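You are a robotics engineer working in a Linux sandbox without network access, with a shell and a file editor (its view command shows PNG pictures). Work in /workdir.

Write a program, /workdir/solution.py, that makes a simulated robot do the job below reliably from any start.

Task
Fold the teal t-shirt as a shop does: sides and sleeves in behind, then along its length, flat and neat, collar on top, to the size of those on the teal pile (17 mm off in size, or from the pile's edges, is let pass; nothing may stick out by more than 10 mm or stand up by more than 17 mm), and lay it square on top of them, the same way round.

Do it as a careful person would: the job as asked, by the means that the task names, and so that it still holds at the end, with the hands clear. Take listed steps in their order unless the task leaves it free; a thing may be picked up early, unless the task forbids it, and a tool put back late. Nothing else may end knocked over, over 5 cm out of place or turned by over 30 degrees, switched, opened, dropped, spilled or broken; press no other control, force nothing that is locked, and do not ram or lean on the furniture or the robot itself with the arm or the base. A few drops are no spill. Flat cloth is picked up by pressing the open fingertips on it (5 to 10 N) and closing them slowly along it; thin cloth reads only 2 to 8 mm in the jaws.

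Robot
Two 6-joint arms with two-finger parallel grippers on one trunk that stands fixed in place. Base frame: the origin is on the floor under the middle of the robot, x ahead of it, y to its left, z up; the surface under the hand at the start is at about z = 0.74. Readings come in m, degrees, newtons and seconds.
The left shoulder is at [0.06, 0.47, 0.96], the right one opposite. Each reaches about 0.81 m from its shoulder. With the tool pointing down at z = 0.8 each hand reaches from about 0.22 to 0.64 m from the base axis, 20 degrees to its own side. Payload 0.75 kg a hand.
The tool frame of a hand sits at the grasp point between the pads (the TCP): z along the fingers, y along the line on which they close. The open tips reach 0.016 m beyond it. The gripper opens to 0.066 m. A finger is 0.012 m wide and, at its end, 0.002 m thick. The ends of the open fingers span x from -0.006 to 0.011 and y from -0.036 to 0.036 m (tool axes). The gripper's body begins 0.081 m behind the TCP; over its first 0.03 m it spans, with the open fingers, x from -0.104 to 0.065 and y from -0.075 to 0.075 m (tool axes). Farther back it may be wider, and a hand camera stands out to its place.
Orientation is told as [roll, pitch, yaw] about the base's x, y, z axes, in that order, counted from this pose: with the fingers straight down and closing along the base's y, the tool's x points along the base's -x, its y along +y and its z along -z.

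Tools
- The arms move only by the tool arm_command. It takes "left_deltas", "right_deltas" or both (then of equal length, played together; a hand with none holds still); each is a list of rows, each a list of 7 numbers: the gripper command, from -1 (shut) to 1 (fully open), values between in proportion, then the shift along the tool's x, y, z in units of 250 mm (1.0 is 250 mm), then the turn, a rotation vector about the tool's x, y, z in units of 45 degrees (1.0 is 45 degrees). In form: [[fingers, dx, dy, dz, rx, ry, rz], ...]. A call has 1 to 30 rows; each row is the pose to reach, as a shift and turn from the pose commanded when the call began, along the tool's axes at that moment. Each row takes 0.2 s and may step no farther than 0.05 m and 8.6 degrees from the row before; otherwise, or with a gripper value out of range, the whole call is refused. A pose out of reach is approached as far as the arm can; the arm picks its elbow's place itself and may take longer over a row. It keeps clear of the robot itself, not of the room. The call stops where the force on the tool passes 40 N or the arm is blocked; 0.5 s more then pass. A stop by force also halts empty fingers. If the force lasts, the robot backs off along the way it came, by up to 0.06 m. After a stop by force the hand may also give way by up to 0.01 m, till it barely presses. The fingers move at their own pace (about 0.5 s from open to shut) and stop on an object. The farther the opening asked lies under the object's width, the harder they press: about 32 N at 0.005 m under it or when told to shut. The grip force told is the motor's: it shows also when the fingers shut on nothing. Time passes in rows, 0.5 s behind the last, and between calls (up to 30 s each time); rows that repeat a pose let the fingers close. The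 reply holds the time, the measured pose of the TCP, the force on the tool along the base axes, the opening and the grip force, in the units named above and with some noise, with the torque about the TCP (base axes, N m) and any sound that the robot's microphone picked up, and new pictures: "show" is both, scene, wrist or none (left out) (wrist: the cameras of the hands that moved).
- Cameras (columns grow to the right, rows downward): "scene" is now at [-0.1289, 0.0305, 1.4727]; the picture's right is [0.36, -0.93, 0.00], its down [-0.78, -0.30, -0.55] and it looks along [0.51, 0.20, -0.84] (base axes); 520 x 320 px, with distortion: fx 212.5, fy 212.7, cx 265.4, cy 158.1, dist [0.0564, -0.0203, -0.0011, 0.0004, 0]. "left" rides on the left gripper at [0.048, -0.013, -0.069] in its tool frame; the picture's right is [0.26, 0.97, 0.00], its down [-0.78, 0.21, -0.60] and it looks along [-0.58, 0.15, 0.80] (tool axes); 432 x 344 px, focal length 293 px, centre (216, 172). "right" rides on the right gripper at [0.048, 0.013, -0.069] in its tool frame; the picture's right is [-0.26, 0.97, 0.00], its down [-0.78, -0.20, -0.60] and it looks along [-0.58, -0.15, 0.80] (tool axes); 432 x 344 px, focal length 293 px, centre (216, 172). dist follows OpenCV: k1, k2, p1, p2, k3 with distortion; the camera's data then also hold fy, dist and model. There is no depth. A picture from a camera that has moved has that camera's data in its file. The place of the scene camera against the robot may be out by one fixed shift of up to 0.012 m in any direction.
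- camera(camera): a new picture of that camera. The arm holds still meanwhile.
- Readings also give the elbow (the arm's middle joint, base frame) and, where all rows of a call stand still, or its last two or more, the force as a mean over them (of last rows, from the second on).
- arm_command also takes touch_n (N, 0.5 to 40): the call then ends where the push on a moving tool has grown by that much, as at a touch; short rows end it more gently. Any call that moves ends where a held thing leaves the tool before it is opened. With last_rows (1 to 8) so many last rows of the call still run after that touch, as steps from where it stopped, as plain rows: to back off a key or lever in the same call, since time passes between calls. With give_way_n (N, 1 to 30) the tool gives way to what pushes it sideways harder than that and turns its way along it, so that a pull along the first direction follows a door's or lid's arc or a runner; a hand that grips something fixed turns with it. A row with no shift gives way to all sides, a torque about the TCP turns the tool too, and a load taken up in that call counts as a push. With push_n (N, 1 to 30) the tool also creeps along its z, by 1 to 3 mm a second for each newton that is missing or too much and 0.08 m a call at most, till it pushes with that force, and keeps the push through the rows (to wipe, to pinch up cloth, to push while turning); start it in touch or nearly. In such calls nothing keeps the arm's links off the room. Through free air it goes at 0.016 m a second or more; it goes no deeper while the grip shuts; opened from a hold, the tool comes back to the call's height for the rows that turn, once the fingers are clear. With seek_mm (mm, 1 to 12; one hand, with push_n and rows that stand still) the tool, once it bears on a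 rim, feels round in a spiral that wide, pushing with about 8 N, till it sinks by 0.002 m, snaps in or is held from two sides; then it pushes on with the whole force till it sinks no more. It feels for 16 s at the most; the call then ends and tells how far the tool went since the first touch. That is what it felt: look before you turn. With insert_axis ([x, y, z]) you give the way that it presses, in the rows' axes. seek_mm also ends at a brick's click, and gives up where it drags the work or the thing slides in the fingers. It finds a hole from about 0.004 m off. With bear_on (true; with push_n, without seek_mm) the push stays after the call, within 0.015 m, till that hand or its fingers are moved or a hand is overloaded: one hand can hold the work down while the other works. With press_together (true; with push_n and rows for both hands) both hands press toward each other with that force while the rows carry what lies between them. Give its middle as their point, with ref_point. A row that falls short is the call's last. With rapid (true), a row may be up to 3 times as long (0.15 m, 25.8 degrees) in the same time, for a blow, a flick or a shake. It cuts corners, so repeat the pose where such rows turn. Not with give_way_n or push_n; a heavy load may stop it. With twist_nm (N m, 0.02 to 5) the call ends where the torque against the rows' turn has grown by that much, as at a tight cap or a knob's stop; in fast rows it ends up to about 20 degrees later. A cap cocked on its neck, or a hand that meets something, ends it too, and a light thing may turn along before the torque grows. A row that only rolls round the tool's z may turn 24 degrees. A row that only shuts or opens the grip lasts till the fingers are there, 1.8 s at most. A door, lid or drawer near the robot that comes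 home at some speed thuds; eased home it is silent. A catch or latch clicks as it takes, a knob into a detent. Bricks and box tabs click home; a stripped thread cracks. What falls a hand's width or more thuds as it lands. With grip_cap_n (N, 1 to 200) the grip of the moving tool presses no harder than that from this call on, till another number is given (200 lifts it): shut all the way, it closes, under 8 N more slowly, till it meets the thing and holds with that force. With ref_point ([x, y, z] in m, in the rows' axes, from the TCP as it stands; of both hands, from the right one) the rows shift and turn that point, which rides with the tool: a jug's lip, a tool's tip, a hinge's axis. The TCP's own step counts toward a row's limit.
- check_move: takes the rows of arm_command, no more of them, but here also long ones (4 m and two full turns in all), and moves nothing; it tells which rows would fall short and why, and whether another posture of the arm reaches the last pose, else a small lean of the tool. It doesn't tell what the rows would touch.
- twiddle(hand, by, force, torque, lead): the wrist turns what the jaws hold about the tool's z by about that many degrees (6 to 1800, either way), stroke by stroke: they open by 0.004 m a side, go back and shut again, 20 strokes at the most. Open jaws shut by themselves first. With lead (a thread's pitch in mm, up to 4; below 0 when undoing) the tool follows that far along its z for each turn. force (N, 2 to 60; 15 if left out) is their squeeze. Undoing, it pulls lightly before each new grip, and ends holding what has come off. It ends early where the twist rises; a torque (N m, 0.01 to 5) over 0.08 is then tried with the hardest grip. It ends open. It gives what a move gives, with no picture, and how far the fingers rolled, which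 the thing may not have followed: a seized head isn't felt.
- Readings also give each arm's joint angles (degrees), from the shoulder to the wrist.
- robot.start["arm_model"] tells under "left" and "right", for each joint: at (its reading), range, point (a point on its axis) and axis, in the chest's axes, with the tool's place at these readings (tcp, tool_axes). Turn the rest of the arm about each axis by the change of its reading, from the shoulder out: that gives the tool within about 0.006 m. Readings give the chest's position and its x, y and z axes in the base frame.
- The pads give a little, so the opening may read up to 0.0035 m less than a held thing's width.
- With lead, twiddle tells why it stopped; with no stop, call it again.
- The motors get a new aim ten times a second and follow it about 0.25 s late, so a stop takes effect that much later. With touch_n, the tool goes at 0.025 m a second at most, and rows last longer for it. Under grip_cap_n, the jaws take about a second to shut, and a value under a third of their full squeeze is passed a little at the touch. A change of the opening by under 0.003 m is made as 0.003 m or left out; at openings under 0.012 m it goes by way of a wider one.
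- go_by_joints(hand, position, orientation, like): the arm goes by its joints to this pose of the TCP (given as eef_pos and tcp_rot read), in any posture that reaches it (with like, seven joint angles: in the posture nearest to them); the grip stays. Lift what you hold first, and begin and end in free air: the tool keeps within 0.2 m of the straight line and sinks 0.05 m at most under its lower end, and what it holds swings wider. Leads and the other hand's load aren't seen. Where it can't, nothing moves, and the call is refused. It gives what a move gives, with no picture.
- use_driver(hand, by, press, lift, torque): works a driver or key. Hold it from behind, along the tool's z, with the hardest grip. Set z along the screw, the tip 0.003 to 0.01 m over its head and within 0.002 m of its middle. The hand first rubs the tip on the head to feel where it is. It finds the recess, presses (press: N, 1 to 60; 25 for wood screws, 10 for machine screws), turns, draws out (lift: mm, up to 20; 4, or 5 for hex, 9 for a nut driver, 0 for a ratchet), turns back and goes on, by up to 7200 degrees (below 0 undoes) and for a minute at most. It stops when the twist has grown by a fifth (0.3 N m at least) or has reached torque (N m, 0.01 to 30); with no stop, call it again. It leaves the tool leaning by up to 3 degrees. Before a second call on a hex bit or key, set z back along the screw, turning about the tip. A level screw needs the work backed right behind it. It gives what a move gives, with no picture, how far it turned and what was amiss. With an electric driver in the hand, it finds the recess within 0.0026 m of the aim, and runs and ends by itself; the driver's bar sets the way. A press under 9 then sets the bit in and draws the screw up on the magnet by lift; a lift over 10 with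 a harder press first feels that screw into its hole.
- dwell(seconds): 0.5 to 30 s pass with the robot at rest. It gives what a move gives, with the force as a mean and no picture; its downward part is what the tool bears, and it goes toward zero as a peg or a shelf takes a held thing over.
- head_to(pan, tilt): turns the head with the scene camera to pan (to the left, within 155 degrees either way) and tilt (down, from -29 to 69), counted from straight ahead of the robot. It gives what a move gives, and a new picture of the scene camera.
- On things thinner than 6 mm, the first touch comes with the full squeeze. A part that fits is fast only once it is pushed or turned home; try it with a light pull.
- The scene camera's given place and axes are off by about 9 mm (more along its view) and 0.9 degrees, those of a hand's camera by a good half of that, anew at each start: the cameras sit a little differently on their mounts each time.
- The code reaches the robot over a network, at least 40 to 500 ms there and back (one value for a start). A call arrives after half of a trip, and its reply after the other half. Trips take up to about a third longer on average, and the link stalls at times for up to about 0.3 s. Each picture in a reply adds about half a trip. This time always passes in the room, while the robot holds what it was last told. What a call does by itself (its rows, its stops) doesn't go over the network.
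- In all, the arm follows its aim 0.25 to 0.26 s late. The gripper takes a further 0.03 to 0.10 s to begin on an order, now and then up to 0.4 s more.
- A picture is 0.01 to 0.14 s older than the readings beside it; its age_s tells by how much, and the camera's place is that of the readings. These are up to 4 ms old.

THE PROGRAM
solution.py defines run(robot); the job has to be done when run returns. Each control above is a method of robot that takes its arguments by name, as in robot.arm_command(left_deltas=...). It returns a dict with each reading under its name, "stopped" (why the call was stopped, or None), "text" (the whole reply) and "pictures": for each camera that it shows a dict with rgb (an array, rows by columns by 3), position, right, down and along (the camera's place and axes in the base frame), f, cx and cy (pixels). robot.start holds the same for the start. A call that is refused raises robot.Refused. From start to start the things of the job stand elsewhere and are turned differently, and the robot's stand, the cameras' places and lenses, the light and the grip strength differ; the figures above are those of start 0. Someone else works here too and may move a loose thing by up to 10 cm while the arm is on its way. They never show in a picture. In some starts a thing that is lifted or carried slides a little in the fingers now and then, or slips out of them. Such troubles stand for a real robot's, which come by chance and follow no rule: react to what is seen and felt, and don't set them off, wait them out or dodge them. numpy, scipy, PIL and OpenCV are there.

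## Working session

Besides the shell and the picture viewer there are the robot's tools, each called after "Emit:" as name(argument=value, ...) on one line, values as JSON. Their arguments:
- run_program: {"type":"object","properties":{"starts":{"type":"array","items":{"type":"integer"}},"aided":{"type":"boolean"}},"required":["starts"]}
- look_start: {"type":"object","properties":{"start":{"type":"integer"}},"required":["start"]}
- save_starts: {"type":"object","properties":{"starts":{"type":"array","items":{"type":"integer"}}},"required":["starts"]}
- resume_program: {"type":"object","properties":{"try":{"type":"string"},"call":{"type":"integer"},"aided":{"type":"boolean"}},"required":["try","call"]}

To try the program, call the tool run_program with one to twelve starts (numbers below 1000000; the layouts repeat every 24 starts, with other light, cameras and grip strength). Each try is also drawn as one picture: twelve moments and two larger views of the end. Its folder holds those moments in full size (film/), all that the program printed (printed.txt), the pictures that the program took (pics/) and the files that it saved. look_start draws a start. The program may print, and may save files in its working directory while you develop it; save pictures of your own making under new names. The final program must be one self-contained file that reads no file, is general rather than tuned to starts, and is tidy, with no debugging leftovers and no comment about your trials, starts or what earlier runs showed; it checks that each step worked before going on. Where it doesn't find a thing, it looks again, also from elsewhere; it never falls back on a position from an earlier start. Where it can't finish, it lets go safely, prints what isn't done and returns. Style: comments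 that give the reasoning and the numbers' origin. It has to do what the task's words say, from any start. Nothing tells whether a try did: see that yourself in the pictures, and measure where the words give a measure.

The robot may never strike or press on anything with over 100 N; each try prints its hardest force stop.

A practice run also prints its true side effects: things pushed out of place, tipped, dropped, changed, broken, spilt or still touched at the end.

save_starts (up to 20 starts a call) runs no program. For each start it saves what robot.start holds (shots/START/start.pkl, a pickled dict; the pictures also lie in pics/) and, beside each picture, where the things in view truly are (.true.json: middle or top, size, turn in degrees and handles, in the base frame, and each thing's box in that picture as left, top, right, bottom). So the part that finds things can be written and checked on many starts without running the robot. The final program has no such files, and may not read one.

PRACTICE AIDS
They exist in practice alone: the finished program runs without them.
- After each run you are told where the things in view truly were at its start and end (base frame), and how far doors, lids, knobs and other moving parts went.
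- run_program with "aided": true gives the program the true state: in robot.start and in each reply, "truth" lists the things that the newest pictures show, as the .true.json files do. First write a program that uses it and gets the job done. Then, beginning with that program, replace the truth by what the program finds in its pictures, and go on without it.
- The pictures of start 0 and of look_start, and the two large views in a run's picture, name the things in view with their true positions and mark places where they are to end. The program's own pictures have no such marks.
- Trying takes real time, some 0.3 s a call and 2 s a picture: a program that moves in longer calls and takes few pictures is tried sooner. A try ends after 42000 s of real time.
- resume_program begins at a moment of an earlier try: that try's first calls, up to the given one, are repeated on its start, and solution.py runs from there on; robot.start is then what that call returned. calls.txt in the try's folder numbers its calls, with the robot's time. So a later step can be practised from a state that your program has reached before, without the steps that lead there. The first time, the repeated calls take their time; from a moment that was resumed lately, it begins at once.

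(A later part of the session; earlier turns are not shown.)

```bash
cd /workdir && sed -n 1,420p src/c_job.py
```

```text
# ---------------------------------------------------------------- the job

# The goods' sizes: a shirt of the pile, the pile of three, and the loose shirt when it lies flat.
PILE_WIDTH, PILE_LENGTH, PILE_HEIGHT = 0.189, 0.229, 0.062
HALF_BODY, SHIRT_LENGTH = 0.1625, 0.44
# The folds, each at the cuffs and at the hem. They are round, and relax by some 20 mm in all when the
# shirt is turned over. The strip tapers, so that its hem half will lie hidden under its collar half.
NEAR_FOLD = 0.085, 0.08         # from the shirt's middle
STRIP = 0.166, 0.1525           # from the near fold to the far one
HEM_SHORT = 0.016               # the hem ends this far short of the collar's tips
LAY = 0.027, 0.002
HEAD = -15, 47                  # pan and tilt that take in all that the arms reach
TABLE_GRID = grid_round((0.56, -0.2), (0.36, 0.65), 0.002)
RIGHT_CAMERA = np.array([0.048, 0.013, -0.069])
RIGHT_CAMERA_AXES = np.array([[-0.26, 0.97, 0.0], [-0.78, -0.2, -0.6], [-0.58, -0.15, 0.8]])

# A corner to pinch: where the scene camera sees it, the direction in which it is the outermost bit,
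# the way from it to the middle of the grip, the direction of the outer finger, how the hand stands,
# the height of its outline, the most that the jaws may read, and whether it is a rounded right angle.
Corner = namedtuple('Corner', 'place outward inset outer yaw pitch roll opening height thickest shape',
                    defaults=[0.0, 0.0, 0.04, 0.004, 0.02, 'pointed'])


class Frame(namedtuple('Frame', 'origin along')):
    """A level frame; `across` points to the left of `along`."""

    @property
    def across(self):
        return left_of(self.along)

    def at(self, along, across):
        return self.origin + along * self.along + across * self.across

    def of(self, points):
        return (np.asarray(points)[..., :2] - self.origin) @ np.column_stack([self.along, self.across])

    def turn_to(self, other):
        return wrap(heading(other.along) - heading(self.along))

    def near(self, other, distance, degrees):
        return np.linalg.norm(self.origin - other.origin) < distance and abs(self.turn_to(other)) < degrees

    def moved(self, along, across=0.0, turn=0.0):
        return Frame(self.at(along, across), direction(heading(self.along) + turn))

    def rim(self, outline, side, places):
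        """How far the outline reaches to the left (side 1) or right (side -1) at these places along the frame."""
        along, across = self.of(outline).T
        return np.array([np.max(side * across[np.abs(along - place) < 0.005], initial=0.0) for place in places])

    def toward(self, other, share):
        return Frame(self.origin + (other.origin - self.origin) * share,
                     direction(heading(self.along) + self.turn_to(other) * share))


# Side by side where both hands reach them: the folded shirt before it is turned over, and the pile.
STAGE = Frame(np.array([0.36, 0.1]), direction(-15))
BENCH = Frame(np.array([0.375, -0.19]), direction(0))


def print_frame(hills):
    """The frame of a folded shirt, toward its collar, by its print.

    On the pile's shirts the hills lie 50 mm behind the middle. They taper toward the collar, and
    their long axis is 1.9 degrees off the shirt's width.
    """
    middle = hills.mean(0)
    up = np.linalg.svd(hills - middle, full_matrices=False)[2][1]
    along = direction(heading(up * np.sign(np.sum(((hills - middle) @ up) ** 3))) + 1.9)
    return Frame(middle + 0.05 * along, along)


def pile_corners(pile, margin=0.0):
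    return np.array([pile.at(a * (PILE_LENGTH / 2 + margin), b * (PILE_WIDTH / 2 + margin)) for a in (-1, 1) for b in (-1, 1)])


CLEAR = 0.045       # the fingertips lie up to 20 mm from where they are read and seen


class Stroke(namedtuple('Stroke', 'pile side length bend')):
    """A push of the pile with the right hand's two open fingertips.

    It goes toward side (degrees from the pile's collar) and turns the pile by bend (degrees a metre).
    """

    def frame(self, gone):
        """The pile's middle and the direction of the push, when the stroke has gone this far."""
        turn = self.bend * gone
        return self.pile.moved(0, 0, self.side + turn / 2).moved(gone, 0, turn / 2)

    def end(self):
        return self.frame(self.length).moved(0, 0, -self.side)

    def pusher(self, gone, clear=0.0):
        """To bend the pile's way, the push has to pass its middle by the curvature times its half depth squared.

        The fingers widen upward; pitched, only their tips touch. From behind the wrist has less room for that.
        """
        frame = self.frame(gone)
        depth, pitch = (PILE_WIDTH / 2, 26) if self.side else (PILE_LENGTH / 2, 18)
        return Pose(over(frame.at(-depth - clear, -depth ** 2 * math.radians(self.bend)), 0.018), pitched(heading(frame.along), pitch))

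    def possible(self, margin):
        """Within reach, over the table (its near edge lies at x < 0.225) and clear of the robot, which ends at y = -0.7."""
        for gone, clear in ((0, CLEAR), (0, 0), (self.length, 0)):
            tip, axes, _ = self.pusher(gone, clear)
            span, _, bend, turn = posture('right', tip, axes)
            if min(0.625 + clear - span, max(tip[0] - 0.275, min(tip[0] - 0.24, -0.7 - tip[1])),
                   0.002 * (126 - bend), 0.002 * (172 - abs(turn))) < margin:
                return False
        return True


def way_home(pile, home, most=4, margin=0.0, bound=np.inf):
    """The best of the ways of up to so many strokes that bring the pile home: its cost and its strokes.

    The cost is the miss in metres, with 30 degrees as 4 cm, and 7 mm or more for each stroke; ways
    that cost more than bound are of no interest. The pile stays on the fingers round a bend of 400
    degrees a metre. It ends some 15 mm from where a stroke should take it, so later ones need that room.
    """
    distance = np.linalg.norm(pile.origin - home.origin)
    best = math.hypot(distance, pile.turn_to(home) * 0.04 / 30), []
    if not most or max(0.007 * math.ceil(distance / 0.24), distance - 0.24 * most) > min(bound, best[0]):
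        return best
    for side in (-90, 0, 90):
        ahead = pile.moved(0, 0, side).of(home.origin)[0]
        lengths = {min(distance, longest) for longest in (0.24, 0.14, 0.07)[:most] if ahead > 0.02}
        # To turn the pile, the first stroke may also take it beyond home.
        for length in sorted(lengths | ({0.05, 0.1} if not margin and abs(ahead) < 0.07 else set()), reverse=True):
            for turn in (0, -13, 13, -26, 26, -39, 39):
                stroke = Stroke(pile, side, length, turn / length)
                price = 0.007 + 0.004 * (stroke.bend / 400) ** 2
                if abs(stroke.bend) < 400 and stroke.possible(margin):
                    cost, rest = way_home(stroke.end(), home, most - 1, 0.015, min(bound, best[0]) - price)
                    if cost + price < best[0]:
                        best = cost + price, [stroke, *rest]
    return best


class Job:
    def __init__(self, robot):
        self.robot = robot
        self.arms = Arms(robot)
        self.correction = {camera: np.zeros(6) for camera in ('scene', *HANDS)}
        self.pile = self.home = None
        self.laid = None        # once the shirt lies on the pile: the pile's frame within that of the shirt's print
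        self.way = []           # the stations through which the cloth was carried since it was pinched

    # ---- looking

    def view(self, camera):
        return View(self.arms.reading['pictures'][camera], self.correction[camera])

    def look_down(self, frame, height):
        """The right hand's view from 0.37 m straight above, with the frame's length between the open fingers."""
        aimed = np.column_stack([np.append(frame.along, 0), np.append(-frame.across, 0), -UP])
        axes = aimed @ Rotation.from_matrix(RIGHT_CAMERA_AXES).as_matrix()
        station = {'right': Pose(over(frame.origin, height + 0.37) - axes @ (RIGHT_CAMERA - TIP * UP), axes, OPEN)}
        self.arms.move(station, station)
        self.arms.move(self.against_trail(station), show='wrist')
        return self.view('right')

    def stand_back(self, *before, hands=HANDS):
        """Takes the hands up and aside, where they hide neither the shirt nor the pile."""
        aside = {h: Pose(np.array([0.3, 0.45 * SIDE[h], 1.12]), pitched(-20 * SIDE[h], 25), OPEN) for h in hands}
        if self.arms.move(*before, aside, show='scene'):
            return
        for hand in hands:
            self.arms.free(hand, aside[hand])
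        self.arms.move(aside, show='scene')

    def seek(self, what, find):
        """What find makes of the newest scene picture; failing that, of new ones from here and from other sides."""
        found = find(self.view('scene'))
        for pan, tilt in (0, 0), (-25, 0), (25, 5), (-45, -10), (0, 15):
            if found is not None:
                break
            found = find(View(self.robot.head_to(pan=HEAD[0] + pan, tilt=HEAD[1] + tilt)['pictures']['scene'], self.correction['scene']))
            self.arms.reading = self.robot.head_to(pan=HEAD[0], tilt=HEAD[1])
        if found is None:
            raise Trouble(what + ' is not in view')
        return found

    def shirt(self, height=0.005):
        """The outline of the loose shirt: the largest teal patch beside the pile."""
        pile = np.array([over(corner, z) for corner in pile_corners(self.pile, 0.02) for z in (0, PILE_HEIGHT)])
        return self.seek('the shirt', lambda view: next(
            (patch for patch in view.patches(TABLE_GRID, height, pile) if area(patch) > 0.008), None))

    def calibrate(self):
        """Finds how the cameras sit, by showing them the shut fingertips at places all over the table."""
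        self.stand_back()
        self.arms.reading = self.robot.head_to(pan=HEAD[0], tilt=HEAD[1])
        empty = self.view('scene')
        tips, pixels, close_ups = [], [], {hand: [] for hand in HANDS}
        for places in (((0.27, 0.22), (0.27, -0.15)), ((0.42, 0.2), (0.45, -0.2)), ((0.58, 0.15), (0.6, -0.2)),
                       ((0.55, 0.03), (0.66, -0.42)), ((0.27, 0.05), (0.6, -0.6))):
            station = {h: reaching(h, over(place, 0.12), pitched(-70 * SIDE[h], 30), gap=0.0)
                       for h, place in zip(HANDS, places)}
            self.arms.move(station, station, show='both')
            for hand in HANDS:
                close_ups[hand].append(self.arms.reading['pictures'][hand])
                pixel = fingertip_pixel(self.view('scene'), empty, self.arms.pose(hand))
                if pixel is not None:
                    tips.append(visible_tip(self.arms.pose(hand)))
                    pixels.append(pixel)
        if tips:
            self.correction['scene'] = scene_correction(empty.picture, np.array(tips), np.array(pixels))
        for hand in HANDS:
            self.correction[hand] = wrist_correction(close_ups[hand], self.arms.pose(hand))
        self.stand_back()

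    def folded(self, height, near=None):
        """The frame of the folded shirt nearest to a place, or else of the one that is best centred on its print."""
        def find(view):
            # The print may cut an outline into pieces.
            pieces = [piece for piece in view.patches(TABLE_GRID, height) if area(piece) > 0.002]
            outlines = [np.concatenate([other for other in pieces if np.linalg.norm(other.mean(0) - piece.mean(0)) < 0.17])
                        for piece in pieces]
            found = [(print_frame(hills), outline.mean(0) if near is None else near)
                     for outline in outlines if area(outline) > 0.015 for hills in white_hills(view, outline, height)]
            misses = [np.linalg.norm(frame.origin - place) for frame, place in found]
            return found[np.argmin(misses)][0] if found and min(misses) < (0.05 if near is None else 0.3) else None
        return self.seek('a folded shirt with its print on top', find)

    def find_pile(self, near=None):
        if self.laid is None:
            self.pile = self.folded(PILE_HEIGHT - 0.003, near)
        else:
            top = self.folded(PILE_HEIGHT + 0.026, near)
            self.pile = Frame(top.at(*self.laid.origin), direction(heading(top.along) + heading(self.laid.along)))

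    def track_pile(self):
        """Looks for the pile anew; where someone else has put it meanwhile is its new place."""
        left = self.pile
        self.find_pile(left.origin)
        if not self.pile.near(left, 0.015, 8):
            self.home = Frame(self.home.origin + self.pile.origin - left.origin,
                              direction(heading(self.home.along) + left.turn_to(self.pile)))

    # ---- gripping

    @staticmethod
    def grip_axes(hand, corner, place, extra_roll):
        return leaned(level(hand, over(place, 0.002), corner.yaw, corner.pitch), corner.outer, corner.roll + extra_roll)

    def corner_close_up(self, hand, corner):
        """The corner as the hand's own camera sees it, or None."""
        window = 0.05 if corner.shape == 'rounded' else 0.035
        patches = self.view(hand).patches(grid_round(corner.place, 0.07, 0.001), corner.height)
        if corner.shape == 'rounded':
            inside = tuple(corner.place - 0.03 * corner.outward)
            patches = sorted(patches, key=lambda p: cv2.pointPolygonTest(p.astype(np.float32), inside, True))[-1:]
        near = [p[np.linalg.norm(p - corner.place, axis=1) < window] for p in patches]
        if not any(len(p) for p in near):
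            return None
        near = np.concatenate(near)
        if corner.shape == 'rounded':
            sides = [direction(heading(corner.outward) + turn) for turn in (-45, 45)]
            found = sum((near @ side).max() * side for side in sides)
        else:
            # A rolled-up cuff ends bluntly: take the middle of that end.
            found = farthest(near, corner.outward, 0.008 if corner.shape == 'rolled' else 0.002)
        return found if np.linalg.norm(found - corner.place) < window - 0.004 else None

    def pinch(self, corners, hover=0.035, via=()):
        """Pinches corners off the table, {hand: Corner}, and tells where they lay; a hand that misses aims anew."""
        arms = self.arms
        corners, places = dict(corners), {}
        self.way = []
        for attempt, extra_roll in enumerate((0, 4, -3, 7)):
            def above(height, gap):
                return {h: Pose(over(c.place + c.inset, height), self.grip_axes(h, c, c.place + c.inset, extra_roll), gap)
                        for h, c in corners.items()}
            if not arms.move(*([*via, above(hover + 0.04, OPEN)] if attempt == 0 else []), above(hover + 0.007, OPEN), show='wrist'):
                raise Trouble('a corner cannot be reached')
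            for hand, corner in corners.items():
                found = self.corner_close_up(hand, corner)
                if found is None:
                    raise Trouble('a corner is not where it was seen')
                corners[hand] = corner._replace(place=found)
            # The soft joints trail their aim by millimetres: take that out on the way down, twice.
            for height in (0.024, 0.011):
                station = {}
                for hand, corner in corners.items():
                    aim = over(corner.place + corner.inset, height) - 0.9 * (arms.tip(hand) - arms.aim[hand].tip)
                    axes = self.grip_axes(hand, corner, aim[:2], extra_roll)
                    # Pressing goes on along the fingers, by about 8 mm.
                    station[hand] = Pose(aim - np.append(0.008 * axes[:2, 2], 0), axes, corner.opening)
                arms.move(station, show='wrist' if height < 0.02 else 'none')
            # Press, then close along the table; a hair's shift in each row keeps it to its 0.2 s.
            closing = [{h: Pose(p.tip + 0.0006 * (i % 2 == 0) * p.axes[:, 0], p.axes, share * p.gap) for h, p in station.items()}
                       for i, share in enumerate((0.6, 0.2, 0, 0, 0))]
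            arms.move(*[station] * 5, *closing, push_n=min(6 + attempt, 8), show='both')
            places.update({hand: corner.place for hand, corner in corners.items()})
            for hand, corner in list(corners.items()):
                if not arms.holds(hand) or arms.gap(hand) < 0.0008:
                    corners[hand] = corner._replace(inset=corner.inset - 0.003 * corner.outer)
                elif arms.gap(hand) > corner.thickest and attempt < 2:
                    corners[hand] = corner._replace(inset=corner.inset + 0.004 * corner.outer)
                else:
                    del corners[hand]
            if not corners:
                return places
            # Opening wide on the table would drag the cloth along.
            arms.move(*({h: Pose(arms.aim[h].tip + rise * UP, arms.aim[h].axes, 0.013) for h in corners} for rise in (0.01, 0.04)))
        raise Trouble('the cloth does not come into the fingers')

    def carry(self, *stations, **options):
        """Moves with cloth in the hands and checks that it is still there."""
        self.way += [{h: self.arms.aim[h] for h in stations[0]}, *stations]
        done = self.arms.move(*stations, **options)
        if not all(self.arms.holds(hand) for hand in stations[0]):
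            raise Trouble('the cloth slipped out of the fingers')
        if not done:
            raise Trouble('a move was cut short')

    def against_trail(self, station):
        """The station, aimed beyond by as much as the soft joints now trail their aim."""
        return {h: reaching(h, p.tip - 0.9 * (self.arms.tip(h) - self.arms.aim[h].tip), p.axes, gap=p.gap)
                for h, p in station.items()}

    def let_go(self, **sweeps):
        """Opens a little, brushes each hand's pinched end flat by its sweep, and stands back."""
        self.way = []
        held = dict(self.arms.aim)
        self.stand_back(*({h: reaching(h, p.tip + np.append(sweeps.get(h, np.zeros(2)) * share + [0, aside * SIDE[h]], rise), p.axes, gap=gap)
                           for h, p in held.items()}
                          for share, rise, aside, gap in ((0, 0.001, 0, 0.012), (0.5, 0.002, 0, 0.025), (1, 0.004, 0, None),
                                                          (1, 0.07, 0, None), (1, 0.14, 0.06, None))))

    def put_down(self):
        """After a mishap: takes what is still held back the way it came, and lets go."""
        if self.way and any(self.arms.holds(hand) for hand in HANDS):
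            reached = np.argmin([sum(np.linalg.norm(p.tip - self.arms.tip(h)) for h, p in station.items()) for station in self.way])
            self.arms.move(*({h: reaching(h, p.tip + 0.02 * UP, p.axes) for h, p in station.items()}
                             for station in self.way[reached::-1]), step=0.035)
        self.let_go()

    def attempt(self, step, tries=3):
        """Does a step; after a mishap it puts the cloth down and begins the step again with a new look."""
        for left in reversed(range(tries)):
            try:
                self.track_pile()
                return step()
            except Trouble:
                self.put_down()
                if not left:
                    raise

    # ---- the steps

    def spread(self):
        """Lifts the heap by its outermost bits, the sleeves, shakes it out and draws it onto the table."""
        heap = self.shirt(0.01)
        corners = {}
        # The right hand bites less deep, since a corner of the hem lies 40 mm inside that sleeve's end.
        for hand, way, inset, opening in ('left', 140, 0.018, 0.055), ('right', -100, 0.014, 0.046):
            place = farthest(heap, direction(way))
            inward = unit(heap.mean(0) - place)
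            corners[hand] = Corner(place, direction(way), inset * inward, -inward, bearing(hand, place), pitch=14, opening=opening)
        self.pinch(corners, hover=0.06)

        def apart(x, half, height, pitch, yaw=50, y=0.0, turn=0):
            return {h: reaching(h, over((x, y) + SIDE[h] * half * direction(90 + turn), height),
                                pitched(turn - SIDE[h] * yaw, pitch)) for h in HANDS}
        off = {h: Pose(self.arms.tip(h) + [0, 0.01 * SIDE[h], 0.09], self.arms.aim[h].axes) for h in HANDS}
        self.carry(off, apart(0.458, 0.18, 0.42, 50), apart(0.458, 0.216, 0.42, 50))
        if self.arms.tip('left')[1] - self.arms.tip('right')[1] < 2 * 0.216 - 0.02:
            raise Trouble('the hands hold more than the sleeves')
        shakes = [apart(0.458, 0.206, 0.5, 50), apart(0.458, 0.186, 0.36, 50)] * 2
        self.carry(*shakes, apart(0.458, 0.206, 0.42, 50), apart(0.458, 0.216, 0.42, 50), step=0.149, turn=25, rapid=True)
        self.carry(apart(0.635, 0.214, 0.33, 58, 35, 0.012, -12), apart(0.4, 0.218, 0.055, 20, 50, 0.063, -12),
                   apart(0.325, 0.219, 0.017, 15, 50, 0.08, -12))
        self.let_go()

    def pinch_open_side(self):
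        """Takes the right cuff and hem corner of the shirt that lies spread, hem away from the robot."""
        outline = self.shirt()
        hem_left, hem_right = farthest(outline, direction(28)), farthest(outline, direction(-52))
        if abs(np.linalg.norm(hem_left - hem_right) - 2 * HALF_BODY) > 0.03:
            raise Trouble('the shirt did not come open')
        leftward = unit(hem_left - hem_right)
        ahead = -left_of(leftward)
        outward = unit(farthest(outline, -leftward) - (hem_right - 0.22 * ahead + 0.05 * leftward))
        cuff = farthest(outline, outward)
        self.pinch({'left': Corner(cuff, outward, -0.003 * outward, outward, bearing('left', cuff), pitch=14, roll=7,
                                   opening=0.034, height=0.008, thickest=0.0045, shape='rolled'),
                    'right': Corner(hem_right, unit(ahead - leftward), 0.007 * leftward - 0.014 * ahead, -leftward, 20)},
                   via=[{'left': reaching('left', over((0.30, 0.0), 0.16), pitched(-60), 15),
                         'right': reaching('right', over((0.52, -0.2), 0.16), pitched(25), 15)}])
        self.carry({h: Pose(self.arms.tip(h) + 0.055 * UP, self.arms.aim[h].axes) for h in HANDS},
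                   {'left': reaching('left', over((0.31, 0.03), 0.24), pitched(-66), 25),
                    'right': reaching('right', over((0.56, -0.14), 0.18), pitched(0), 25)}, step=0.045)

    def lay_crosswise(self):
        """Hangs the shirt by one side's cuff and hem corner and draws it across the table."""
        def hanging(x, height, lean=0, hem_ahead=0.0, hem_lower=0.083, twist=0, span=0.285):
            half = math.sqrt(span ** 2 - hem_lower ** 2) / 2
            return {'left': reaching('left', over((x, 0.01 + half), height), pitched(twist - 75), lean),
                    'right': reaching('right', over((x + hem_ahead, 0.01 - half), height - hem_lower), pitched(-60), lean)}
        self.carry(hanging(0.46, 0.40, 25, 0.03), hanging(0.50, 0.52, 45), step=0.045)
        # A twist of the cuff lets the shoulders swing open where they still lie over the back.
        self.carry(hanging(0.50, 0.52, 45, twist=80), hanging(0.50, 0.52, 45), show='scene')
        self.carry(hanging(0.69, 0.51, 60), hanging(0.69, 0.47, 60), step=0.04)
        self.carry(hanging(0.48, 0.33, 25, 0.015, 0.08, span=0.305), hanging(0.25, 0.19, 0, 0.025, 0.072, span=0.32), step=0.04, show='scene')

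    def fold_near_side(self):
        """Lays the side that still hangs from the hands over onto the shirt's back."""
        middle = (self.arms.tip('left') + self.arms.tip('right'))[:2] / 2
        point, normal = edge(self.shirt(), np.array([1.0, 0.0]), middle + [0.22, -0.06], 0.08)
        frame = Frame(point - HALF_BODY * normal, -left_of(normal))
        along = frame.of(middle)[0]
        (fold, hem_fold), cuff, hem = NEAR_FOLD, 0.225, 0.142
        slant = (fold - hem_fold) / 0.22

        def sides(at_cuff, at_hem):
            shortened = slant * (at_hem[0] + hem)
            return {'left': reaching('left', over(frame.at(along - 0.1575, at_cuff[0]), at_cuff[1]), pitched(-90)),
```

```bash
cd /workdir && sed -n 420,740p src/c_job.py
```

```text
            return {'left': reaching('left', over(frame.at(along - 0.1575, at_cuff[0]), at_cuff[1]), pitched(-90)),
                    'right': reaching('right', over(frame.at(along + 0.1575 - shortened, at_hem[0]), at_hem[1]), pitched(-80))}
        self.carry(sides((-fold - 0.02, cuff - fold), (-hem_fold - 0.005, hem - hem_fold + 0.005)),
                   sides((-fold + 0.04, 0.8 * (cuff - fold)), (-hem_fold + 0.015, hem - hem_fold)),
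                   sides((cuff - 2 * fold, 0.016), (hem - 2 * hem_fold, 0.014)), step=0.03, show='both')
        self.let_go(left=0.012 * frame.across, right=0.012 * frame.across)

    def press(self, stations, push, step, retrace=False):
        """Presses the fingertips down, slides them through the stations, and lifts them off there or where they began."""
        def raised(station, rise):
            return {h: reaching(h, p.tip + rise * UP, p.axes, gap=p.gap) for h, p in station.items()}
        # Hands come and go at the height of the pile with the shirt on it and 5 cm more.
        high = max(0.09, TABLE + 0.15 - min(p.tip[2] for p in stations[0].values()))
        done = (self.arms.move(raised(stations[0], high), stations[0])
                and self.arms.move(*[stations[0]] * 9, *stations[1:], stations[-1], step=step, push_n=push, show='both'))
        if retrace and done:
            way_out = [*(raised(station, 0.015) for station in stations[-2::-1]), raised(stations[0], high)]
        else:
            way_out = [raised({h: self.arms.aim[h] for h in stations[0]}, rise) for rise in (0.03, high)]
        self.stand_back(*way_out, hands=tuple(stations[0]))
        return done

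    def body_frame(self, outline):
        """The frame of the crosswise shirt, from its far side seam, with the origin at the collar; and its length."""
        hem = farthest(outline, direction(-45))
        point, normal = edge(outline, np.array([1.0, 0.0]), hem + [0, 0.11], 0.09)
        frame = Frame(point - HALF_BODY * normal, -left_of(normal))
        ends = frame.of(outline)[:, 0]
        return Frame(frame.at(ends.min(), 0), frame.along), np.ptp(ends)

    def smooth(self):
        """Pulls out the pleat that hanging leaves at the armpit, and brings the far sleeve within reach."""
        frame, length = self.body_frame(self.shirt())
        goal = Frame(np.array([0.37, 0.36]), direction(-90))

        def pressed(frame, length):
            return {'left': Pose(over(frame.at(0.055, 0.01), 0.014), pitched(-50), 0.0),
                    'right': Pose(over(frame.at(length - 0.06, 0.01), 0.014), pitched(50), 0.0)}
        self.press([pressed(frame, length), pressed(goal, SHIRT_LENGTH + 0.025)], 6, 0.015)

    def half_folded(self):
        """Whether the shirt lies flat on its face, with a straight fold near the robot and the far sleeve out."""
        outline = self.shirt()
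        frame, length = self.body_frame(outline)
        cuff = frame.of(farthest(outline, unit(frame.across - 0.35 * frame.along)))
        fold = frame.rim(outline, -1, np.arange(0.06, 0.41, 0.02))
        return (abs(length - SHIRT_LENGTH) < 0.02 and np.linalg.norm(cuff - (0.105, 0.245)) < 0.035
                and 0.03 < fold.min() and fold.max() < 0.11 and printed_area(self.view('scene'), outline, 0.005) < 0.001)

    def fold_first_side(self):
        """Gets from the heap to a shirt that lies crosswise on its face with its near side folded in.

        A shirt that comes to lie badly is hung up anew by its far side, which also turns it over.
        """
        lying = 'heap'
        for _ in range(5):
            try:
                if lying == 'heap':
                    self.attempt(self.spread)
                    self.attempt(self.pinch_open_side, 2)
                else:
                    self.attempt(lambda: self.pinch(self.far_corners()))
                    self.carry({h: reaching(h, self.arms.tip(h) + [-0.03, 0, 0.12], self.arms.aim[h].axes) for h in HANDS})
                lying = 'heap'
                self.lay_crosswise()
                self.fold_near_side()
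                self.smooth()
                lying = 'crosswise'
                if self.half_folded():
                    return
            except Trouble:
                lying = 'heap'
                self.put_down()
        raise Trouble('the shirt does not come to lie flat')

    def near_fold_frame(self):
        outline = self.shirt()
        middle = (outline.min(0) + outline.max(0)) / 2
        point, normal = edge(outline, np.array([-1.0, 0.0]), middle, 0.18)
        return outline, Frame(point, left_of(normal))

    def far_corners(self):
        outline, frame = self.near_fold_frame()
        along, across = frame.along, frame.across
        to_cuff, to_hem = unit(across - 0.35 * along), unit(across + along)
        hem_part = outline[frame.of(outline)[:, 0] > 0.1]
        return {'left': Corner(farthest(outline, to_cuff), to_cuff, -0.006 * to_cuff, to_cuff, heading(along) + 20, roll=3,
                               opening=0.034, thickest=0.0045),
                'right': Corner(farthest(hem_part, to_hem), to_hem, -0.007 * across - 0.014 * along, across, heading(along), roll=2)}

    def fold_far_side(self):
        """Folds the far side and its sleeve in, so that a strip as wide as the pile is left."""
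        self.pinch(self.far_corners())
        _, frame = self.near_fold_frame()
        along, across, yaw = frame.along, frame.across, heading(frame.along)
        (cuff_along, cuff), (hem_along, hem) = (frame.of(self.arms.tip(hand)) for hand in HANDS)
        fold, hem_fold = STRIP
        cuff_end, hem_end = 2 * fold - cuff, 2 * hem_fold - hem
        # Where a fold runs aslant of the shirt, what is folded over it also shifts along the shirt.
        near_slant = (NEAR_FOLD[0] - NEAR_FOLD[1]) / 0.315
        far_slant = (fold - hem_fold - NEAR_FOLD[0] + NEAR_FOLD[1]) / 0.22

        def sides(at_cuff, at_hem, twist, lean):
            return {'left': reaching('left', over(frame.at(cuff_along - near_slant * (cuff - at_cuff[0]), at_cuff[0]), at_cuff[1]),
                                     leaned(pitched(yaw + twist), -across, lean)),
                    'right': reaching('right', over(frame.at(hem_along - (near_slant + far_slant) * (hem - at_hem[0]), at_hem[0]), at_hem[1]),
                                      leaned(pitched(yaw + lean / 2), -across, lean))}
        self.carry(sides((cuff - 0.04, 0.055), (hem - 0.012, 0.035), 15, 0), sides((hem_fold, 0.11), (hem_fold + 0.005, 0.072), 0, 0),
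                   sides((cuff_end + 0.06, 0.08), (hem_end + 0.025, 0.058), -5, 8), step=0.035)
        self.carry(self.against_trail(sides((cuff_end, 0.022), (hem_end, 0.015), -6, 16)), step=0.03, show='both')
        self.let_go(left=-0.03 * unit(across + 0.3 * along), right=-0.02 * across)

    def rectangle(self, along, reach, height=0.006):
        """The folded shirt's frame, length and width; along is roughly its long direction."""
        outline = self.shirt(height)
        middle = outline.mean(0)
        (left, left_normal), (right, right_normal) = (edge(outline, side * left_of(along), middle, reach) for side in (1, -1))
        frame = Frame((left + right) / 2, -left_of(unit(left_normal - right_normal)))
        ends = frame.of(outline)[:, 0]
        return (Frame(frame.at((ends.min() + ends.max()) / 2, 0), frame.along), np.ptp(ends),
                (left - right) @ frame.across)

    def strip(self):
        """The frame and width of the shirt with both sides folded in."""
        frame, length, width = self.rectangle(direction(-90), 0.17)
        if abs(length - SHIRT_LENGTH) > 0.04 or np.ptp(frame.of(self.shirt())[:, 1]) > STRIP[0] + 0.045:
            raise Trouble('the sides do not lie folded in')
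        return frame, width

    def fold_length(self):
        """Lays the hem half over the sleeves, so that they stay in when the shirt is turned over."""
        outline = self.shirt()
        frame, width = self.strip()
        # The left hand reaches only the near corner, and only aslant; pitched, it also clears the right one.
        yaw = {hand: heading(frame.along) + 90 - 35 * SIDE[hand] for hand in HANDS}
        pitches, corners = (26, -6), {}
        for hand, pitch in zip(HANDS, pitches):
            aside = -SIDE[hand] * frame.across
            corners[hand] = Corner(farthest(outline, unit(frame.along + aside)), unit(frame.along + aside),
                                   -0.01 * frame.along - 0.012 * aside, direction(yaw[hand] - 90), yaw[hand], pitch, roll=7)
        places = self.pinch(corners, via=[{h: Pose(over(c.place + [0, 0.1 * SIDE[h]], 0.16), pitched(c.yaw, c.pitch)) for h, c in corners.items()}])
        left, right = (frame.of(self.arms.tip(hand)) for hand in HANDS)
        start, (askew, half) = (left + right) / 2, (right - left) / 2
        bite = np.mean([frame.of(place)[0] for place in places.values()]) - start[0] + 0.019

        def hem(frame, along, height, slope, lean):
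            """The grip that is nearer the hem's edge leads in the cloth's own direction, or the strip would hang askew."""
            ahead, up = askew * direction(slope)
            return {h: reaching(h, over(frame.at(along - SIDE[h] * ahead, -SIDE[h] * (half + 0.003)), height - SIDE[h] * up),
                                leaned(pitched(yaw[h], pitch), -SIDE[h] * frame.along, turn))
                    for h, pitch, turn in zip(HANDS, pitches, lean)}
        # The hands share too little room for the whole fold, so they first draw the strip toward them.
        frame = Frame(frame.at(*start), frame.along)
        self.carry(hem(frame, 0.02, 0.1, 50, (8, 0)), step=0.035)
        self.carry(self.against_trail(hem(frame, frame.origin[1] + 0.195, 0.225, 75, (18, 0))), step=0.035, show='both')
        outline = self.shirt()
        tips = frame.at(frame.of(outline)[:, 0].min(), 0)
        point, normal = edge(outline, -frame.across, tips + 0.1 * frame.along, 0.06)
        collar = Frame(point - normal * width / 2, left_of(normal))
        collar = Frame(collar.at(collar.of(outline)[:, 0].min(), 0), collar.along)
        along = collar.along
        self.carry(hem(collar, HEM_SHORT + bite + 0.17, 0.22, 90, (12, 0)), hem(collar, HEM_SHORT + bite + 0.05, 0.095, 120, (4, 16)), step=0.04, show='both')
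        self.carry(self.against_trail(hem(collar, HEM_SHORT + bite, 0.032, 170, (0, 26))), step=0.03, show='both')
        self.let_go(left=-0.03 * along, right=-0.03 * along)

    def slide(self, way, height, push, hands=HANDS, behind=0.0, skew=0, part=0.012):
        """Presses shut fingers on a thing and slides it through the frames of way.

        Two hands stand side by side, this far behind its middle and askew by this angle. They lean
        apart, so pressing brings their tips together; parting them by as much keeps cloth taut.
        """
        frames = [a.toward(b, share) for a, b in zip(way, way[1:]) for share in np.arange(0, 1, 0.2)] + [way[-1]]
        pair = len(hands) - 1
        stations = []
        for i, frame in enumerate(frames):
            yaw, half = heading(frame.along) + skew, 0.065 + part * min(1, i / 2)
            stations.append({h: reaching(h, over(frame.at(-behind, 0) + pair * SIDE[h] * half * direction(yaw + 90), height),
                                         pitched(yaw), 18 * pair, 0.0) for h in hands})
        return self.press(stations, push, 0.03)

    def make_room(self):
        """Slides the pile aside where it stands in the way of the hem."""
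        overlap = pile_corners(self.pile)[:, 1].max() + 0.22
        if overlap > 0:
            goal = Frame(self.pile.origin - [0, overlap + 0.015], self.pile.along)
            self.slide([self.pile, goal], PILE_HEIGHT + 0.012, 10, ('right',))
            self.find_pile(goal.origin)

    def packet(self, along):
        """The frame (toward the crease) and the length of the folded shirt while it lies face down."""
        frame, length, width = self.rectangle(along, 0.08, 0.015)
        if abs(length - PILE_LENGTH) > 0.045 or abs(width - PILE_WIDTH) > 0.045:
            raise Trouble('the shirt does not lie folded')
        return frame, length

    def stage(self):
        """Turns the folded shirt's collar end toward the robot; it lags the fingers by a twelfth of the turn."""
        shirt = self.packet(direction(-90))[0]
        for _ in range(3):
            lag = shirt.turn_to(STAGE) / 12
            self.slide([shirt, STAGE.moved(0, 0, lag)], 0.03, 4, skew=min(40, 6 * lag))
            shirt = self.packet(STAGE.along)[0]
            if shirt.near(STAGE, 0.03, 10):
                return
        raise Trouble('the folded shirt does not slide')

    def fetch_pile(self):
        """Slides the pile onto the bench: one hand brings it within reach of both, and both turn it."""
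        self.track_pile()
        for _ in range(4):
            if self.pile.origin[1] < BENCH.origin[1] - 0.03:
                way = [Frame(BENCH.origin + [0, aside], self.pile.along) for aside in (-0.1, 0.005) if BENCH.origin[1] + aside > self.pile.origin[1]]
                self.slide([self.pile, *way], PILE_HEIGHT + 0.012, 10, ('right',))
            else:
                # The soft arms take up about 7 degrees of a turn.
                self.slide([self.pile, BENCH.moved(0, 0, np.clip(2 * self.pile.turn_to(BENCH), -7, 7))], PILE_HEIGHT + 0.02, 6, part=0.006)
            self.find_pile(BENCH.origin)
            if self.pile.near(BENCH, 0.025, 8):
                return
        if not self.pile.near(BENCH, 0.045, 15):
            raise Trouble('the pile does not slide')

    def turn_onto_pile(self):
        """Takes the folded shirt by both ends of its crease, lets it hang and lays it face up on the pile."""
        shirt, length = self.packet(STAGE.along)

        def holding(frame, along, half, height, lean=0):
            yaw = heading(frame.along)
            return {h: reaching(h, over(frame.at(along, half * SIDE[h]), height),
                                leaned(pitched(yaw + (90 - lean / 2) * SIDE[h], -14), -frame.along, lean)) for h in HANDS}
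        self.pinch({h: Corner(shirt.at(length / 2 - 0.008, 0.09 * SIDE[h]), unit(SIDE[h] * shirt.across + shirt.along),
                              -0.008 * shirt.along - 0.02 * SIDE[h] * shirt.across, shirt.along, heading(shirt.along) + 90 * SIDE[h],
                              pitch=-14, roll=4, opening=0.045, height=0.015, shape='rounded') for h in HANDS},
                   hover=0.075, via=[holding(shirt, 0.1, 0.1, 0.2)])
        left, right = (self.arms.tip(hand)[:2] for hand in HANDS)
        start, half = Frame((left + right) / 2, -left_of(unit(left - right))), np.linalg.norm(left - right) / 2
        # The crease ends up this far behind the fingertips.
        goal = self.pile.moved(LAY[0] - PILE_LENGTH / 2, LAY[1])

        def at(along, height, lean=0):
            return holding(goal, along, half + 0.002, PILE_HEIGHT + height, lean)
        self.carry(holding(start, 0, half, 0.08), holding(start, 0.01, half + 0.002, 0.3), at(0.225, 0.255),
                   at(0.21, 0.21, 4), at(0.16, 0.15, 8), at(0.06, 0.08, 12), step=0.045, show='both')
        self.carry(self.against_trail(at(0, 0.024, 15)), step=0.025, show='both')
        self.let_go(left=-0.02 * goal.along, right=-0.02 * goal.along)

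    def from_above(self, height):
        """The right hand's view of the pile from straight above, and the teal outline in it."""
        view = self.look_down(self.pile.moved(0, 0, -90), PILE_HEIGHT)
        self.stand_back(hands=('right',))
        # The print may cut the outline into pieces.
        pieces = [p for p in view.patches(grid_round(self.pile.origin, 0.18, 0.001), height)
                  if np.all(np.abs(self.pile.of(p.mean(0))) < (0.14, 0.11))]
        if not pieces:
            raise Trouble('the pile is not where it was seen')
        return view, np.concatenate(pieces)

    def lay_on_pile(self):
        self.from_above(PILE_HEIGHT - 0.003)
        self.attempt(self.turn_onto_pile, 2)
        self.from_above(PILE_HEIGHT + 0.018)
        self.pat()
        self.from_above(PILE_HEIGHT + 0.018)
        top = self.folded(PILE_HEIGHT + 0.026, self.pile.origin)
        if not top.near(self.pile, 0.045, 15):
            raise Trouble('the shirt does not lie square on the pile')
        self.laid = Frame(top.of(self.pile.origin), direction(top.turn_to(self.pile)))

    def pat(self):
        """Presses the air out from under the shirt's thickest places: the sleeves and the crease."""
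        def above(place, height):
            return {'right': reaching('right', over(self.pile.at(*place), PILE_HEIGHT + height), pitched(heading(self.pile.along)), gap=OPEN)}
        places = ((0.03, 0.04), (0.03, -0.04), (-0.02, 0), (-0.095, 0.04), (-0.095, -0.04))
        self.arms.move(above(places[0], 0.1))
        for place in places:
            self.arms.move(*(above(place, height) for height in (0.06, 0.008, 0.008, 0.07)), step=0.035)
        self.stand_back(hands=('right',))

    def return_pile(self):
        """Pushes the pile back by its lowest shirt: pressing on top would slide the folded shirt off."""
        for _ in range(9):
            strokes = way_home(self.pile, self.home)[1]
            if not strokes or self.pile.near(self.home, 0.025, 15):
                break
            stroke = strokes[0]
            # The fingertips come down well clear of the pile and glide on the table.
            poses = [stroke.pusher(0, CLEAR), *map(stroke.pusher, np.linspace(0, stroke.length, 2 + int(stroke.length / 0.04)))]
            self.press([{'right': reaching('right', pose.tip, pose.axes, gap=OPEN)} for pose in poses], 2, 0.015, retrace=True)
            self.find_pile(stroke.end().origin)
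        if not self.pile.near(self.home, 0.04, 25):
            raise Trouble('the pile is not back in its place')

    def survey(self):
        self.calibrate()
        self.find_pile()
        self.home = self.pile
        self.make_room()


def run(robot):
    job = Job(robot)
    steps = [('finding the pile and the shirt', job.survey),
             ('folding the first side in', job.fold_first_side),
             ('folding the second side in', lambda: job.attempt(job.fold_far_side, 2)),
             ('folding the shirt along its length', lambda: job.attempt(job.fold_length, 2)),
             ('turning the folded shirt', job.stage),
             ('fetching the pile', job.fetch_pile),
             ('laying the shirt on the pile', job.lay_on_pile),
             ('putting the pile back', job.return_pile)]
    for number, (name, step) in enumerate(steps):
        try:
            step()
        except (Trouble, robot.Refused) as trouble:
            print(f'Stopped, since {trouble}. Not done: {", ".join(name for name, _ in steps[number:])}.')
            job.put_down()
            return
    print('Done: the shirt lies folded on the pile.')
```

Emit:
run_program(starts=[172,173,174,175,176,177,178,179,180,181,182,183], aided=true)

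```text
start 172: the program ran to its end; ended at 356 s after 108 calls; force stops 0; side effects: none; picture: runs/073_start172/film.png
truly, at the start (base frame, m): teal t-shirt middle [0.535, -0.14, 0.768], its own corners (two of the hem, then the upper outer ends) [[0.474, -0.116, 0.742], [0.494, -0.205, 0.742], [0.521, -0.235, 0.741], [0.499, -0.054, 0.741]], the middle of its top edge [0.632, -0.17, 0.742], 20% lying open; folded teal t-shirt middle [0.541, -0.53, 0.792], turned -78.0 degrees; folded teal t-shirt middle [0.547, -0.531, 0.771], turned -77.0 degrees; folded teal t-shirt middle [0.552, -0.523, 0.75], turned -79.0 degrees
truly, at the end (base frame, m): teal t-shirt middle [0.538, -0.538, 0.815], its own corners (two of the hem, then the upper outer ends) [[0.628, -0.483, 0.806], [0.577, -0.612, 0.814], [0.586, -0.486, 0.823], [0.557, -0.576, 0.816]], the middle of its top edge [0.659, -0.555, 0.804], 28% lying open; folded teal t-shirt middle [0.546, -0.532, 0.792], turned -92.0 degrees; folded teal t-shirt middle [0.551, -0.536, 0.771], turned -90.0 degrees
Done: the shirt lies folded on the pile.

start 173: the program ran to its end; ended at 333 s after 97 calls; force stops 0; side effects: none; picture: runs/073_start173/film.png
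truly, at the start (base frame, m): teal t-shirt middle [0.4, -0.067, 0.768], its own corners (two of the hem, then the upper outer ends) [[0.336, -0.052, 0.742], [0.368, -0.138, 0.742], [0.4, -0.164, 0.741], [0.352, 0.013, 0.741]], the middle of its top edge [0.5, -0.083, 0.742], 20% lying open; folded teal t-shirt middle [0.392, -0.641, 0.792], turned -77.0 degrees; folded teal t-shirt middle [0.398, -0.644, 0.771], turned -75.0 degrees; folded teal t-shirt middle [0.402, -0.635, 0.75], turned -78.0 degrees
truly, at the end (base frame, m): teal t-shirt middle [0.402, 0.139, 0.75], its own corners (two of the hem, then the upper outer ends) [[0.493, -0.076, 0.742], [0.355, -0.045, 0.75], [0.386, 0.258, 0.755], [0.543, 0.159, 0.741]], the middle of its top edge [0.339, 0.276, 0.742], 51% lying open; folded teal t-shirt middle [0.392, -0.641, 0.792], turned -77.0 degrees; folded teal t-shirt middle [0.398, -0.644, 0.771], turned -75.0 degrees; folded teal t-shirt middle [0.402, -0.635, 0.75], turned -78.0 degrees
Stopped, since the shirt does not come to lie flat. Not done: folding the first side in, folding the second side in, folding the shirt along its length, turning the folded shirt, fetching the pile, laying the shirt on the pile, putting the pile back.

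start 174: the program ran to its end; ended at 313 s after 101 calls; force stops 0; side effects: none; picture: runs/073_start174/film.png
truly, at the start (base frame, m): teal t-shirt middle [0.457, 0.142, 0.768], its own corners (two of the hem, then the upper outer ends) [[0.392, 0.152, 0.742], [0.431, 0.069, 0.742], [0.465, 0.046, 0.741], [0.403, 0.218, 0.741]], the middle of its top edge [0.558, 0.134, 0.742], 21% lying open; folded teal t-shirt middle [0.473, -0.405, 0.792], turned -57.0 degrees
truly, at the end (base frame, m): teal t-shirt middle [0.447, -0.4, 0.815], its own corners (two of the hem, then the upper outer ends) [[0.524, -0.36, 0.82], [0.541, -0.43, 0.81], [0.461, -0.329, 0.817], [0.491, -0.417, 0.814]], the middle of its top edge [0.559, -0.38, 0.804], 27% lying open; folded teal t-shirt middle [0.464, -0.399, 0.792], turned -67.0 degrees; folded teal t-shirt middle [0.469, -0.407, 0.771], turned -65.0 degrees; folded teal t-shirt middle [0.467, -0.399, 0.75], turned -66.0 degrees
Done: the shirt lies folded on the pile.

start 175: the program ran to its end; ended at 346 s after 107 calls; force stops 0; side effects: none; picture: runs/073_start175/film.png
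truly, at the start (base frame, m): teal t-shirt middle [0.464, -0.069, 0.768], its own corners (two of the hem, then the upper outer ends) [[0.412, -0.03, 0.742], [0.407, -0.121, 0.742], [0.425, -0.158, 0.741], [0.454, 0.023, 0.741]], the middle of its top edge [0.549, -0.125, 0.742], 20% lying open; folded teal t-shirt middle [0.427, -0.647, 0.792], turned -112.0 degrees; folded teal t-shirt middle [0.426, -0.655, 0.771], turned -110.0 degrees; folded teal t-shirt middle [0.433, -0.649, 0.75], turned -113.0 degrees
truly, at the end (base frame, m): teal t-shirt middle [0.427, -0.634, 0.815], its own corners (two of the hem, then the upper outer ends) [[0.527, -0.627, 0.807], [0.473, -0.725, 0.81], [0.492, -0.612, 0.821], [0.436, -0.694, 0.818]], the middle of its top edge [0.516, -0.705, 0.804], 29% lying open; folded teal t-shirt middle [0.427, -0.642, 0.792], turned -117.0 degrees; folded teal t-shirt middle [0.425, -0.642, 0.771], turned -115.0 degrees
Done: the shirt lies folded on the pile.

start 176: the program ran to its end; ended at 215 s after 73 calls; force stops 0; side effects: tee pile was pushed out of place; picture: runs/073_start176/film.png
truly, at the start (base frame, m): teal t-shirt middle [0.381, -0.036, 0.768], its own corners (two of the hem, then the upper outer ends) [[0.33, 0.005, 0.742], [0.321, -0.086, 0.742], [0.338, -0.123, 0.741], [0.373, 0.057, 0.741]], the middle of its top edge [0.464, -0.095, 0.742], 20% lying open
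truly, at the end (base frame, m): teal t-shirt middle [0.384, 0.08, 0.752], its own corners (two of the hem, then the upper outer ends) [[0.282, 0.153, 0.742], [0.29, 0.11, 0.745], [0.384, 0.139, 0.745], [0.355, 0.038, 0.755]], the middle of its top edge [0.289, 0.103, 0.741], 26% lying open; folded teal t-shirt middle [0.331, -0.52, 0.771], turned -70.0 degrees; folded teal t-shirt middle [0.334, -0.511, 0.75], turned -72.0 degrees; folded teal t-shirt middle [0.382, -0.307, 0.758], turned -85.0 degrees
Stopped, since the pile does not slide. Not done: fetching the pile, laying the shirt on the pile, putting the pile back.

start 177: the program ran to its end; ended at 321 s after 101 calls; force stops 0; side effects: none; picture: runs/073_start177/film.png
truly, at the start (base frame, m): teal t-shirt middle [0.358, -0.017, 0.768], its own corners (two of the hem, then the upper outer ends) [[0.307, 0.025, 0.742], [0.298, -0.067, 0.742], [0.315, -0.104, 0.741], [0.351, 0.076, 0.741]], the middle of its top edge [0.441, -0.076, 0.742], 21% lying open
truly, at the end (base frame, m): teal t-shirt middle [0.543, -0.573, 0.812], its own corners (two of the hem, then the upper outer ends) [[0.667, -0.499, 0.742], [0.594, -0.662, 0.808], [0.608, -0.566, 0.825], [0.556, -0.624, 0.82]], the middle of its top edge [0.62, -0.651, 0.804], 29% lying open; folded teal t-shirt middle [0.549, -0.59, 0.792], turned -118.0 degrees
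Done: the shirt lies folded on the pile.

start 178: the program ran to its end; ended at 315 s after 100 calls; force stops 0; side effects: none; picture: runs/073_start178/film.png
truly, at the start (base frame, m): teal t-shirt middle [0.392, 0.057, 0.768], its own corners (two of the hem, then the upper outer ends) [[0.333, 0.086, 0.742], [0.345, -0.005, 0.742], [0.37, -0.037, 0.741], [0.364, 0.146, 0.741]], the middle of its top edge [0.486, 0.019, 0.742], 20% lying open; folded teal t-shirt middle [0.401, -0.422, 0.792], turned -119.0 degrees; folded teal t-shirt middle [0.398, -0.426, 0.771], turned -118.0 degrees; folded teal t-shirt middle [0.406, -0.424, 0.75], turned -121.0 degrees
truly, at the end (base frame, m): teal t-shirt middle [0.393, -0.41, 0.815], its own corners (two of the hem, then the upper outer ends) [[0.504, -0.393, 0.808], [0.461, -0.515, 0.811], [0.449, -0.375, 0.823], [0.403, -0.482, 0.815]], the middle of its top edge [0.496, -0.429, 0.804], 27% lying open; folded teal t-shirt middle [0.398, -0.419, 0.792], turned -105.0 degrees; folded teal t-shirt middle [0.399, -0.431, 0.771], turned -104.0 degrees; folded teal t-shirt middle [0.406, -0.424, 0.75], turned -106.0 degrees
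Done: the shirt lies folded on the pile.

start 179: the program ran to its end; ended at 306 s after 97 calls; force stops 0; side effects: none; picture: runs/073_start179/film.png
truly, at the start (base frame, m): teal t-shirt middle [0.446, 0.076, 0.768], its own corners (two of the hem, then the upper outer ends) [[0.381, 0.069, 0.742], [0.44, -0.001, 0.742], [0.478, -0.015, 0.741], [0.375, 0.136, 0.741]], the middle of its top edge [0.546, 0.094, 0.742], 20% lying open; folded teal t-shirt middle [0.354, -0.384, 0.792], turned -82.0 degrees; folded teal t-shirt middle [0.36, -0.385, 0.771], turned -81.0 degrees; folded teal t-shirt middle [0.365, -0.379, 0.75], turned -84.0 degrees
truly, at the end (base frame, m): teal t-shirt middle [0.329, -0.398, 0.816], its own corners (two of the hem, then the upper outer ends) [[0.434, -0.339, 0.812], [0.393, -0.445, 0.827], [0.372, -0.346, 0.826], [0.364, -0.442, 0.825]], the middle of its top edge [0.432, -0.419, 0.804], 26% lying open; folded teal t-shirt middle [0.339, -0.399, 0.792], turned -89.0 degrees; folded teal t-shirt middle [0.346, -0.403, 0.771], turned -88.0 degrees; folded teal t-shirt middle [0.35, -0.4, 0.75], turned -90.0 degrees
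Done: the shirt lies folded on the pile.

start 180: the program ran to its end; ended at 327 s after 94 calls; force stops 0; side effects: none; picture: runs/073_start180/film.png
truly, at the start (base frame, m): teal t-shirt middle [0.519, 0.007, 0.768], its own corners (two of the hem, then the upper outer ends) [[0.463, 0.041, 0.742], [0.469, -0.051, 0.742], [0.491, -0.085, 0.741], [0.497, 0.098, 0.741]], the middle of its top edge [0.611, -0.037, 0.742], 20% lying open
truly, at the end (base frame, m): teal t-shirt middle [0.467, -0.474, 0.817], its own corners (two of the hem, then the upper outer ends) [[0.547, -0.439, 0.804], [0.535, -0.527, 0.804], [0.513, -0.424, 0.833], [0.504, -0.543, 0.819]], the middle of its top edge [0.582, -0.496, 0.804], 26% lying open; folded teal t-shirt middle [0.477, -0.479, 0.792], turned -93.0 degrees; folded teal t-shirt middle [0.479, -0.483, 0.771], turned -92.0 degrees; folded teal t-shirt middle [0.483, -0.479, 0.75], turned -94.0 degrees
Done: the shirt lies folded on the pile.

start 181: the program ran to its end; ended at 395 s after 110 calls; force stops 0; side effects: none; picture: runs/073_start181/film.png
truly, at the start (base frame, m): teal t-shirt middle [0.447, 0.078, 0.768], its own corners (two of the hem, then the upper outer ends) [[0.382, 0.09, 0.742], [0.419, 0.006, 0.742], [0.452, -0.018, 0.741], [0.395, 0.156, 0.741]], the middle of its top edge [0.548, 0.068, 0.742], 21% lying open; folded teal t-shirt middle [0.417, -0.444, 0.792], turned -116.0 degrees; folded teal t-shirt middle [0.416, -0.448, 0.771], turned -115.0 degrees
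truly, at the end (base frame, m): teal t-shirt middle [0.417, -0.453, 0.815], its own corners (two of the hem, then the upper outer ends) [[0.511, -0.464, 0.808], [0.473, -0.518, 0.814], [0.492, -0.456, 0.819], [0.422, -0.536, 0.813]], the middle of its top edge [0.505, -0.525, 0.804], 28% lying open; folded teal t-shirt middle [0.427, -0.453, 0.792], turned -121.0 degrees; folded teal t-shirt middle [0.424, -0.454, 0.771], turned -119.0 degrees; folded teal t-shirt middle [0.431, -0.452, 0.75], turned -121.0 degrees
Done: the shirt lies folded on the pile.

start 182: the program ran to its end; ended at 369 s after 118 calls; force stops 0; side effects: none; picture: runs/073_start182/film.png
truly, at the start (base frame, m): teal t-shirt middle [0.485, 0.049, 0.768], its own corners (two of the hem, then the upper outer ends) [[0.42, 0.058, 0.742], [0.46, -0.024, 0.742], [0.493, -0.047, 0.741], [0.43, 0.125, 0.741]], the middle of its top edge [0.586, 0.041, 0.742], 20% lying open
truly, at the end (base frame, m): teal t-shirt middle [0.476, -0.485, 0.816], its own corners (two of the hem, then the upper outer ends) [[0.575, -0.48, 0.807], [0.515, -0.614, 0.81], [0.544, -0.469, 0.826], [0.465, -0.534, 0.812]], the middle of its top edge [0.572, -0.541, 0.804], 27% lying open; folded teal t-shirt middle [0.485, -0.49, 0.792], turned -119.0 degrees; folded teal t-shirt middle [0.484, -0.494, 0.771], turned -117.0 degrees; folded teal t-shirt middle [0.484, -0.492, 0.75], turned -119.0 degrees
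Done: the shirt lies folded on the pile.

start 183: the program ran to its end; ended at 319 s after 106 calls; force stops 0; side effects: none; picture: runs/073_start183/film.png
truly, at the start (base frame, m): teal t-shirt middle [0.474, -0.141, 0.768], its own corners (two of the hem, then the upper outer ends) [[0.409, -0.13, 0.742], [0.448, -0.214, 0.742], [0.481, -0.237, 0.741], [0.42, -0.064, 0.741]], the middle of its top edge [0.575, -0.15, 0.742], 21% lying open
truly, at the end (base frame, m): teal t-shirt middle [0.558, -0.599, 0.816], its own corners (two of the hem, then the upper outer ends) [[0.643, -0.614, 0.808], [0.598, -0.686, 0.815], [0.612, -0.559, 0.828], [0.561, -0.671, 0.812]], the middle of its top edge [0.667, -0.63, 0.804], 25% lying open
Done: the shirt lies folded on the pile.
```

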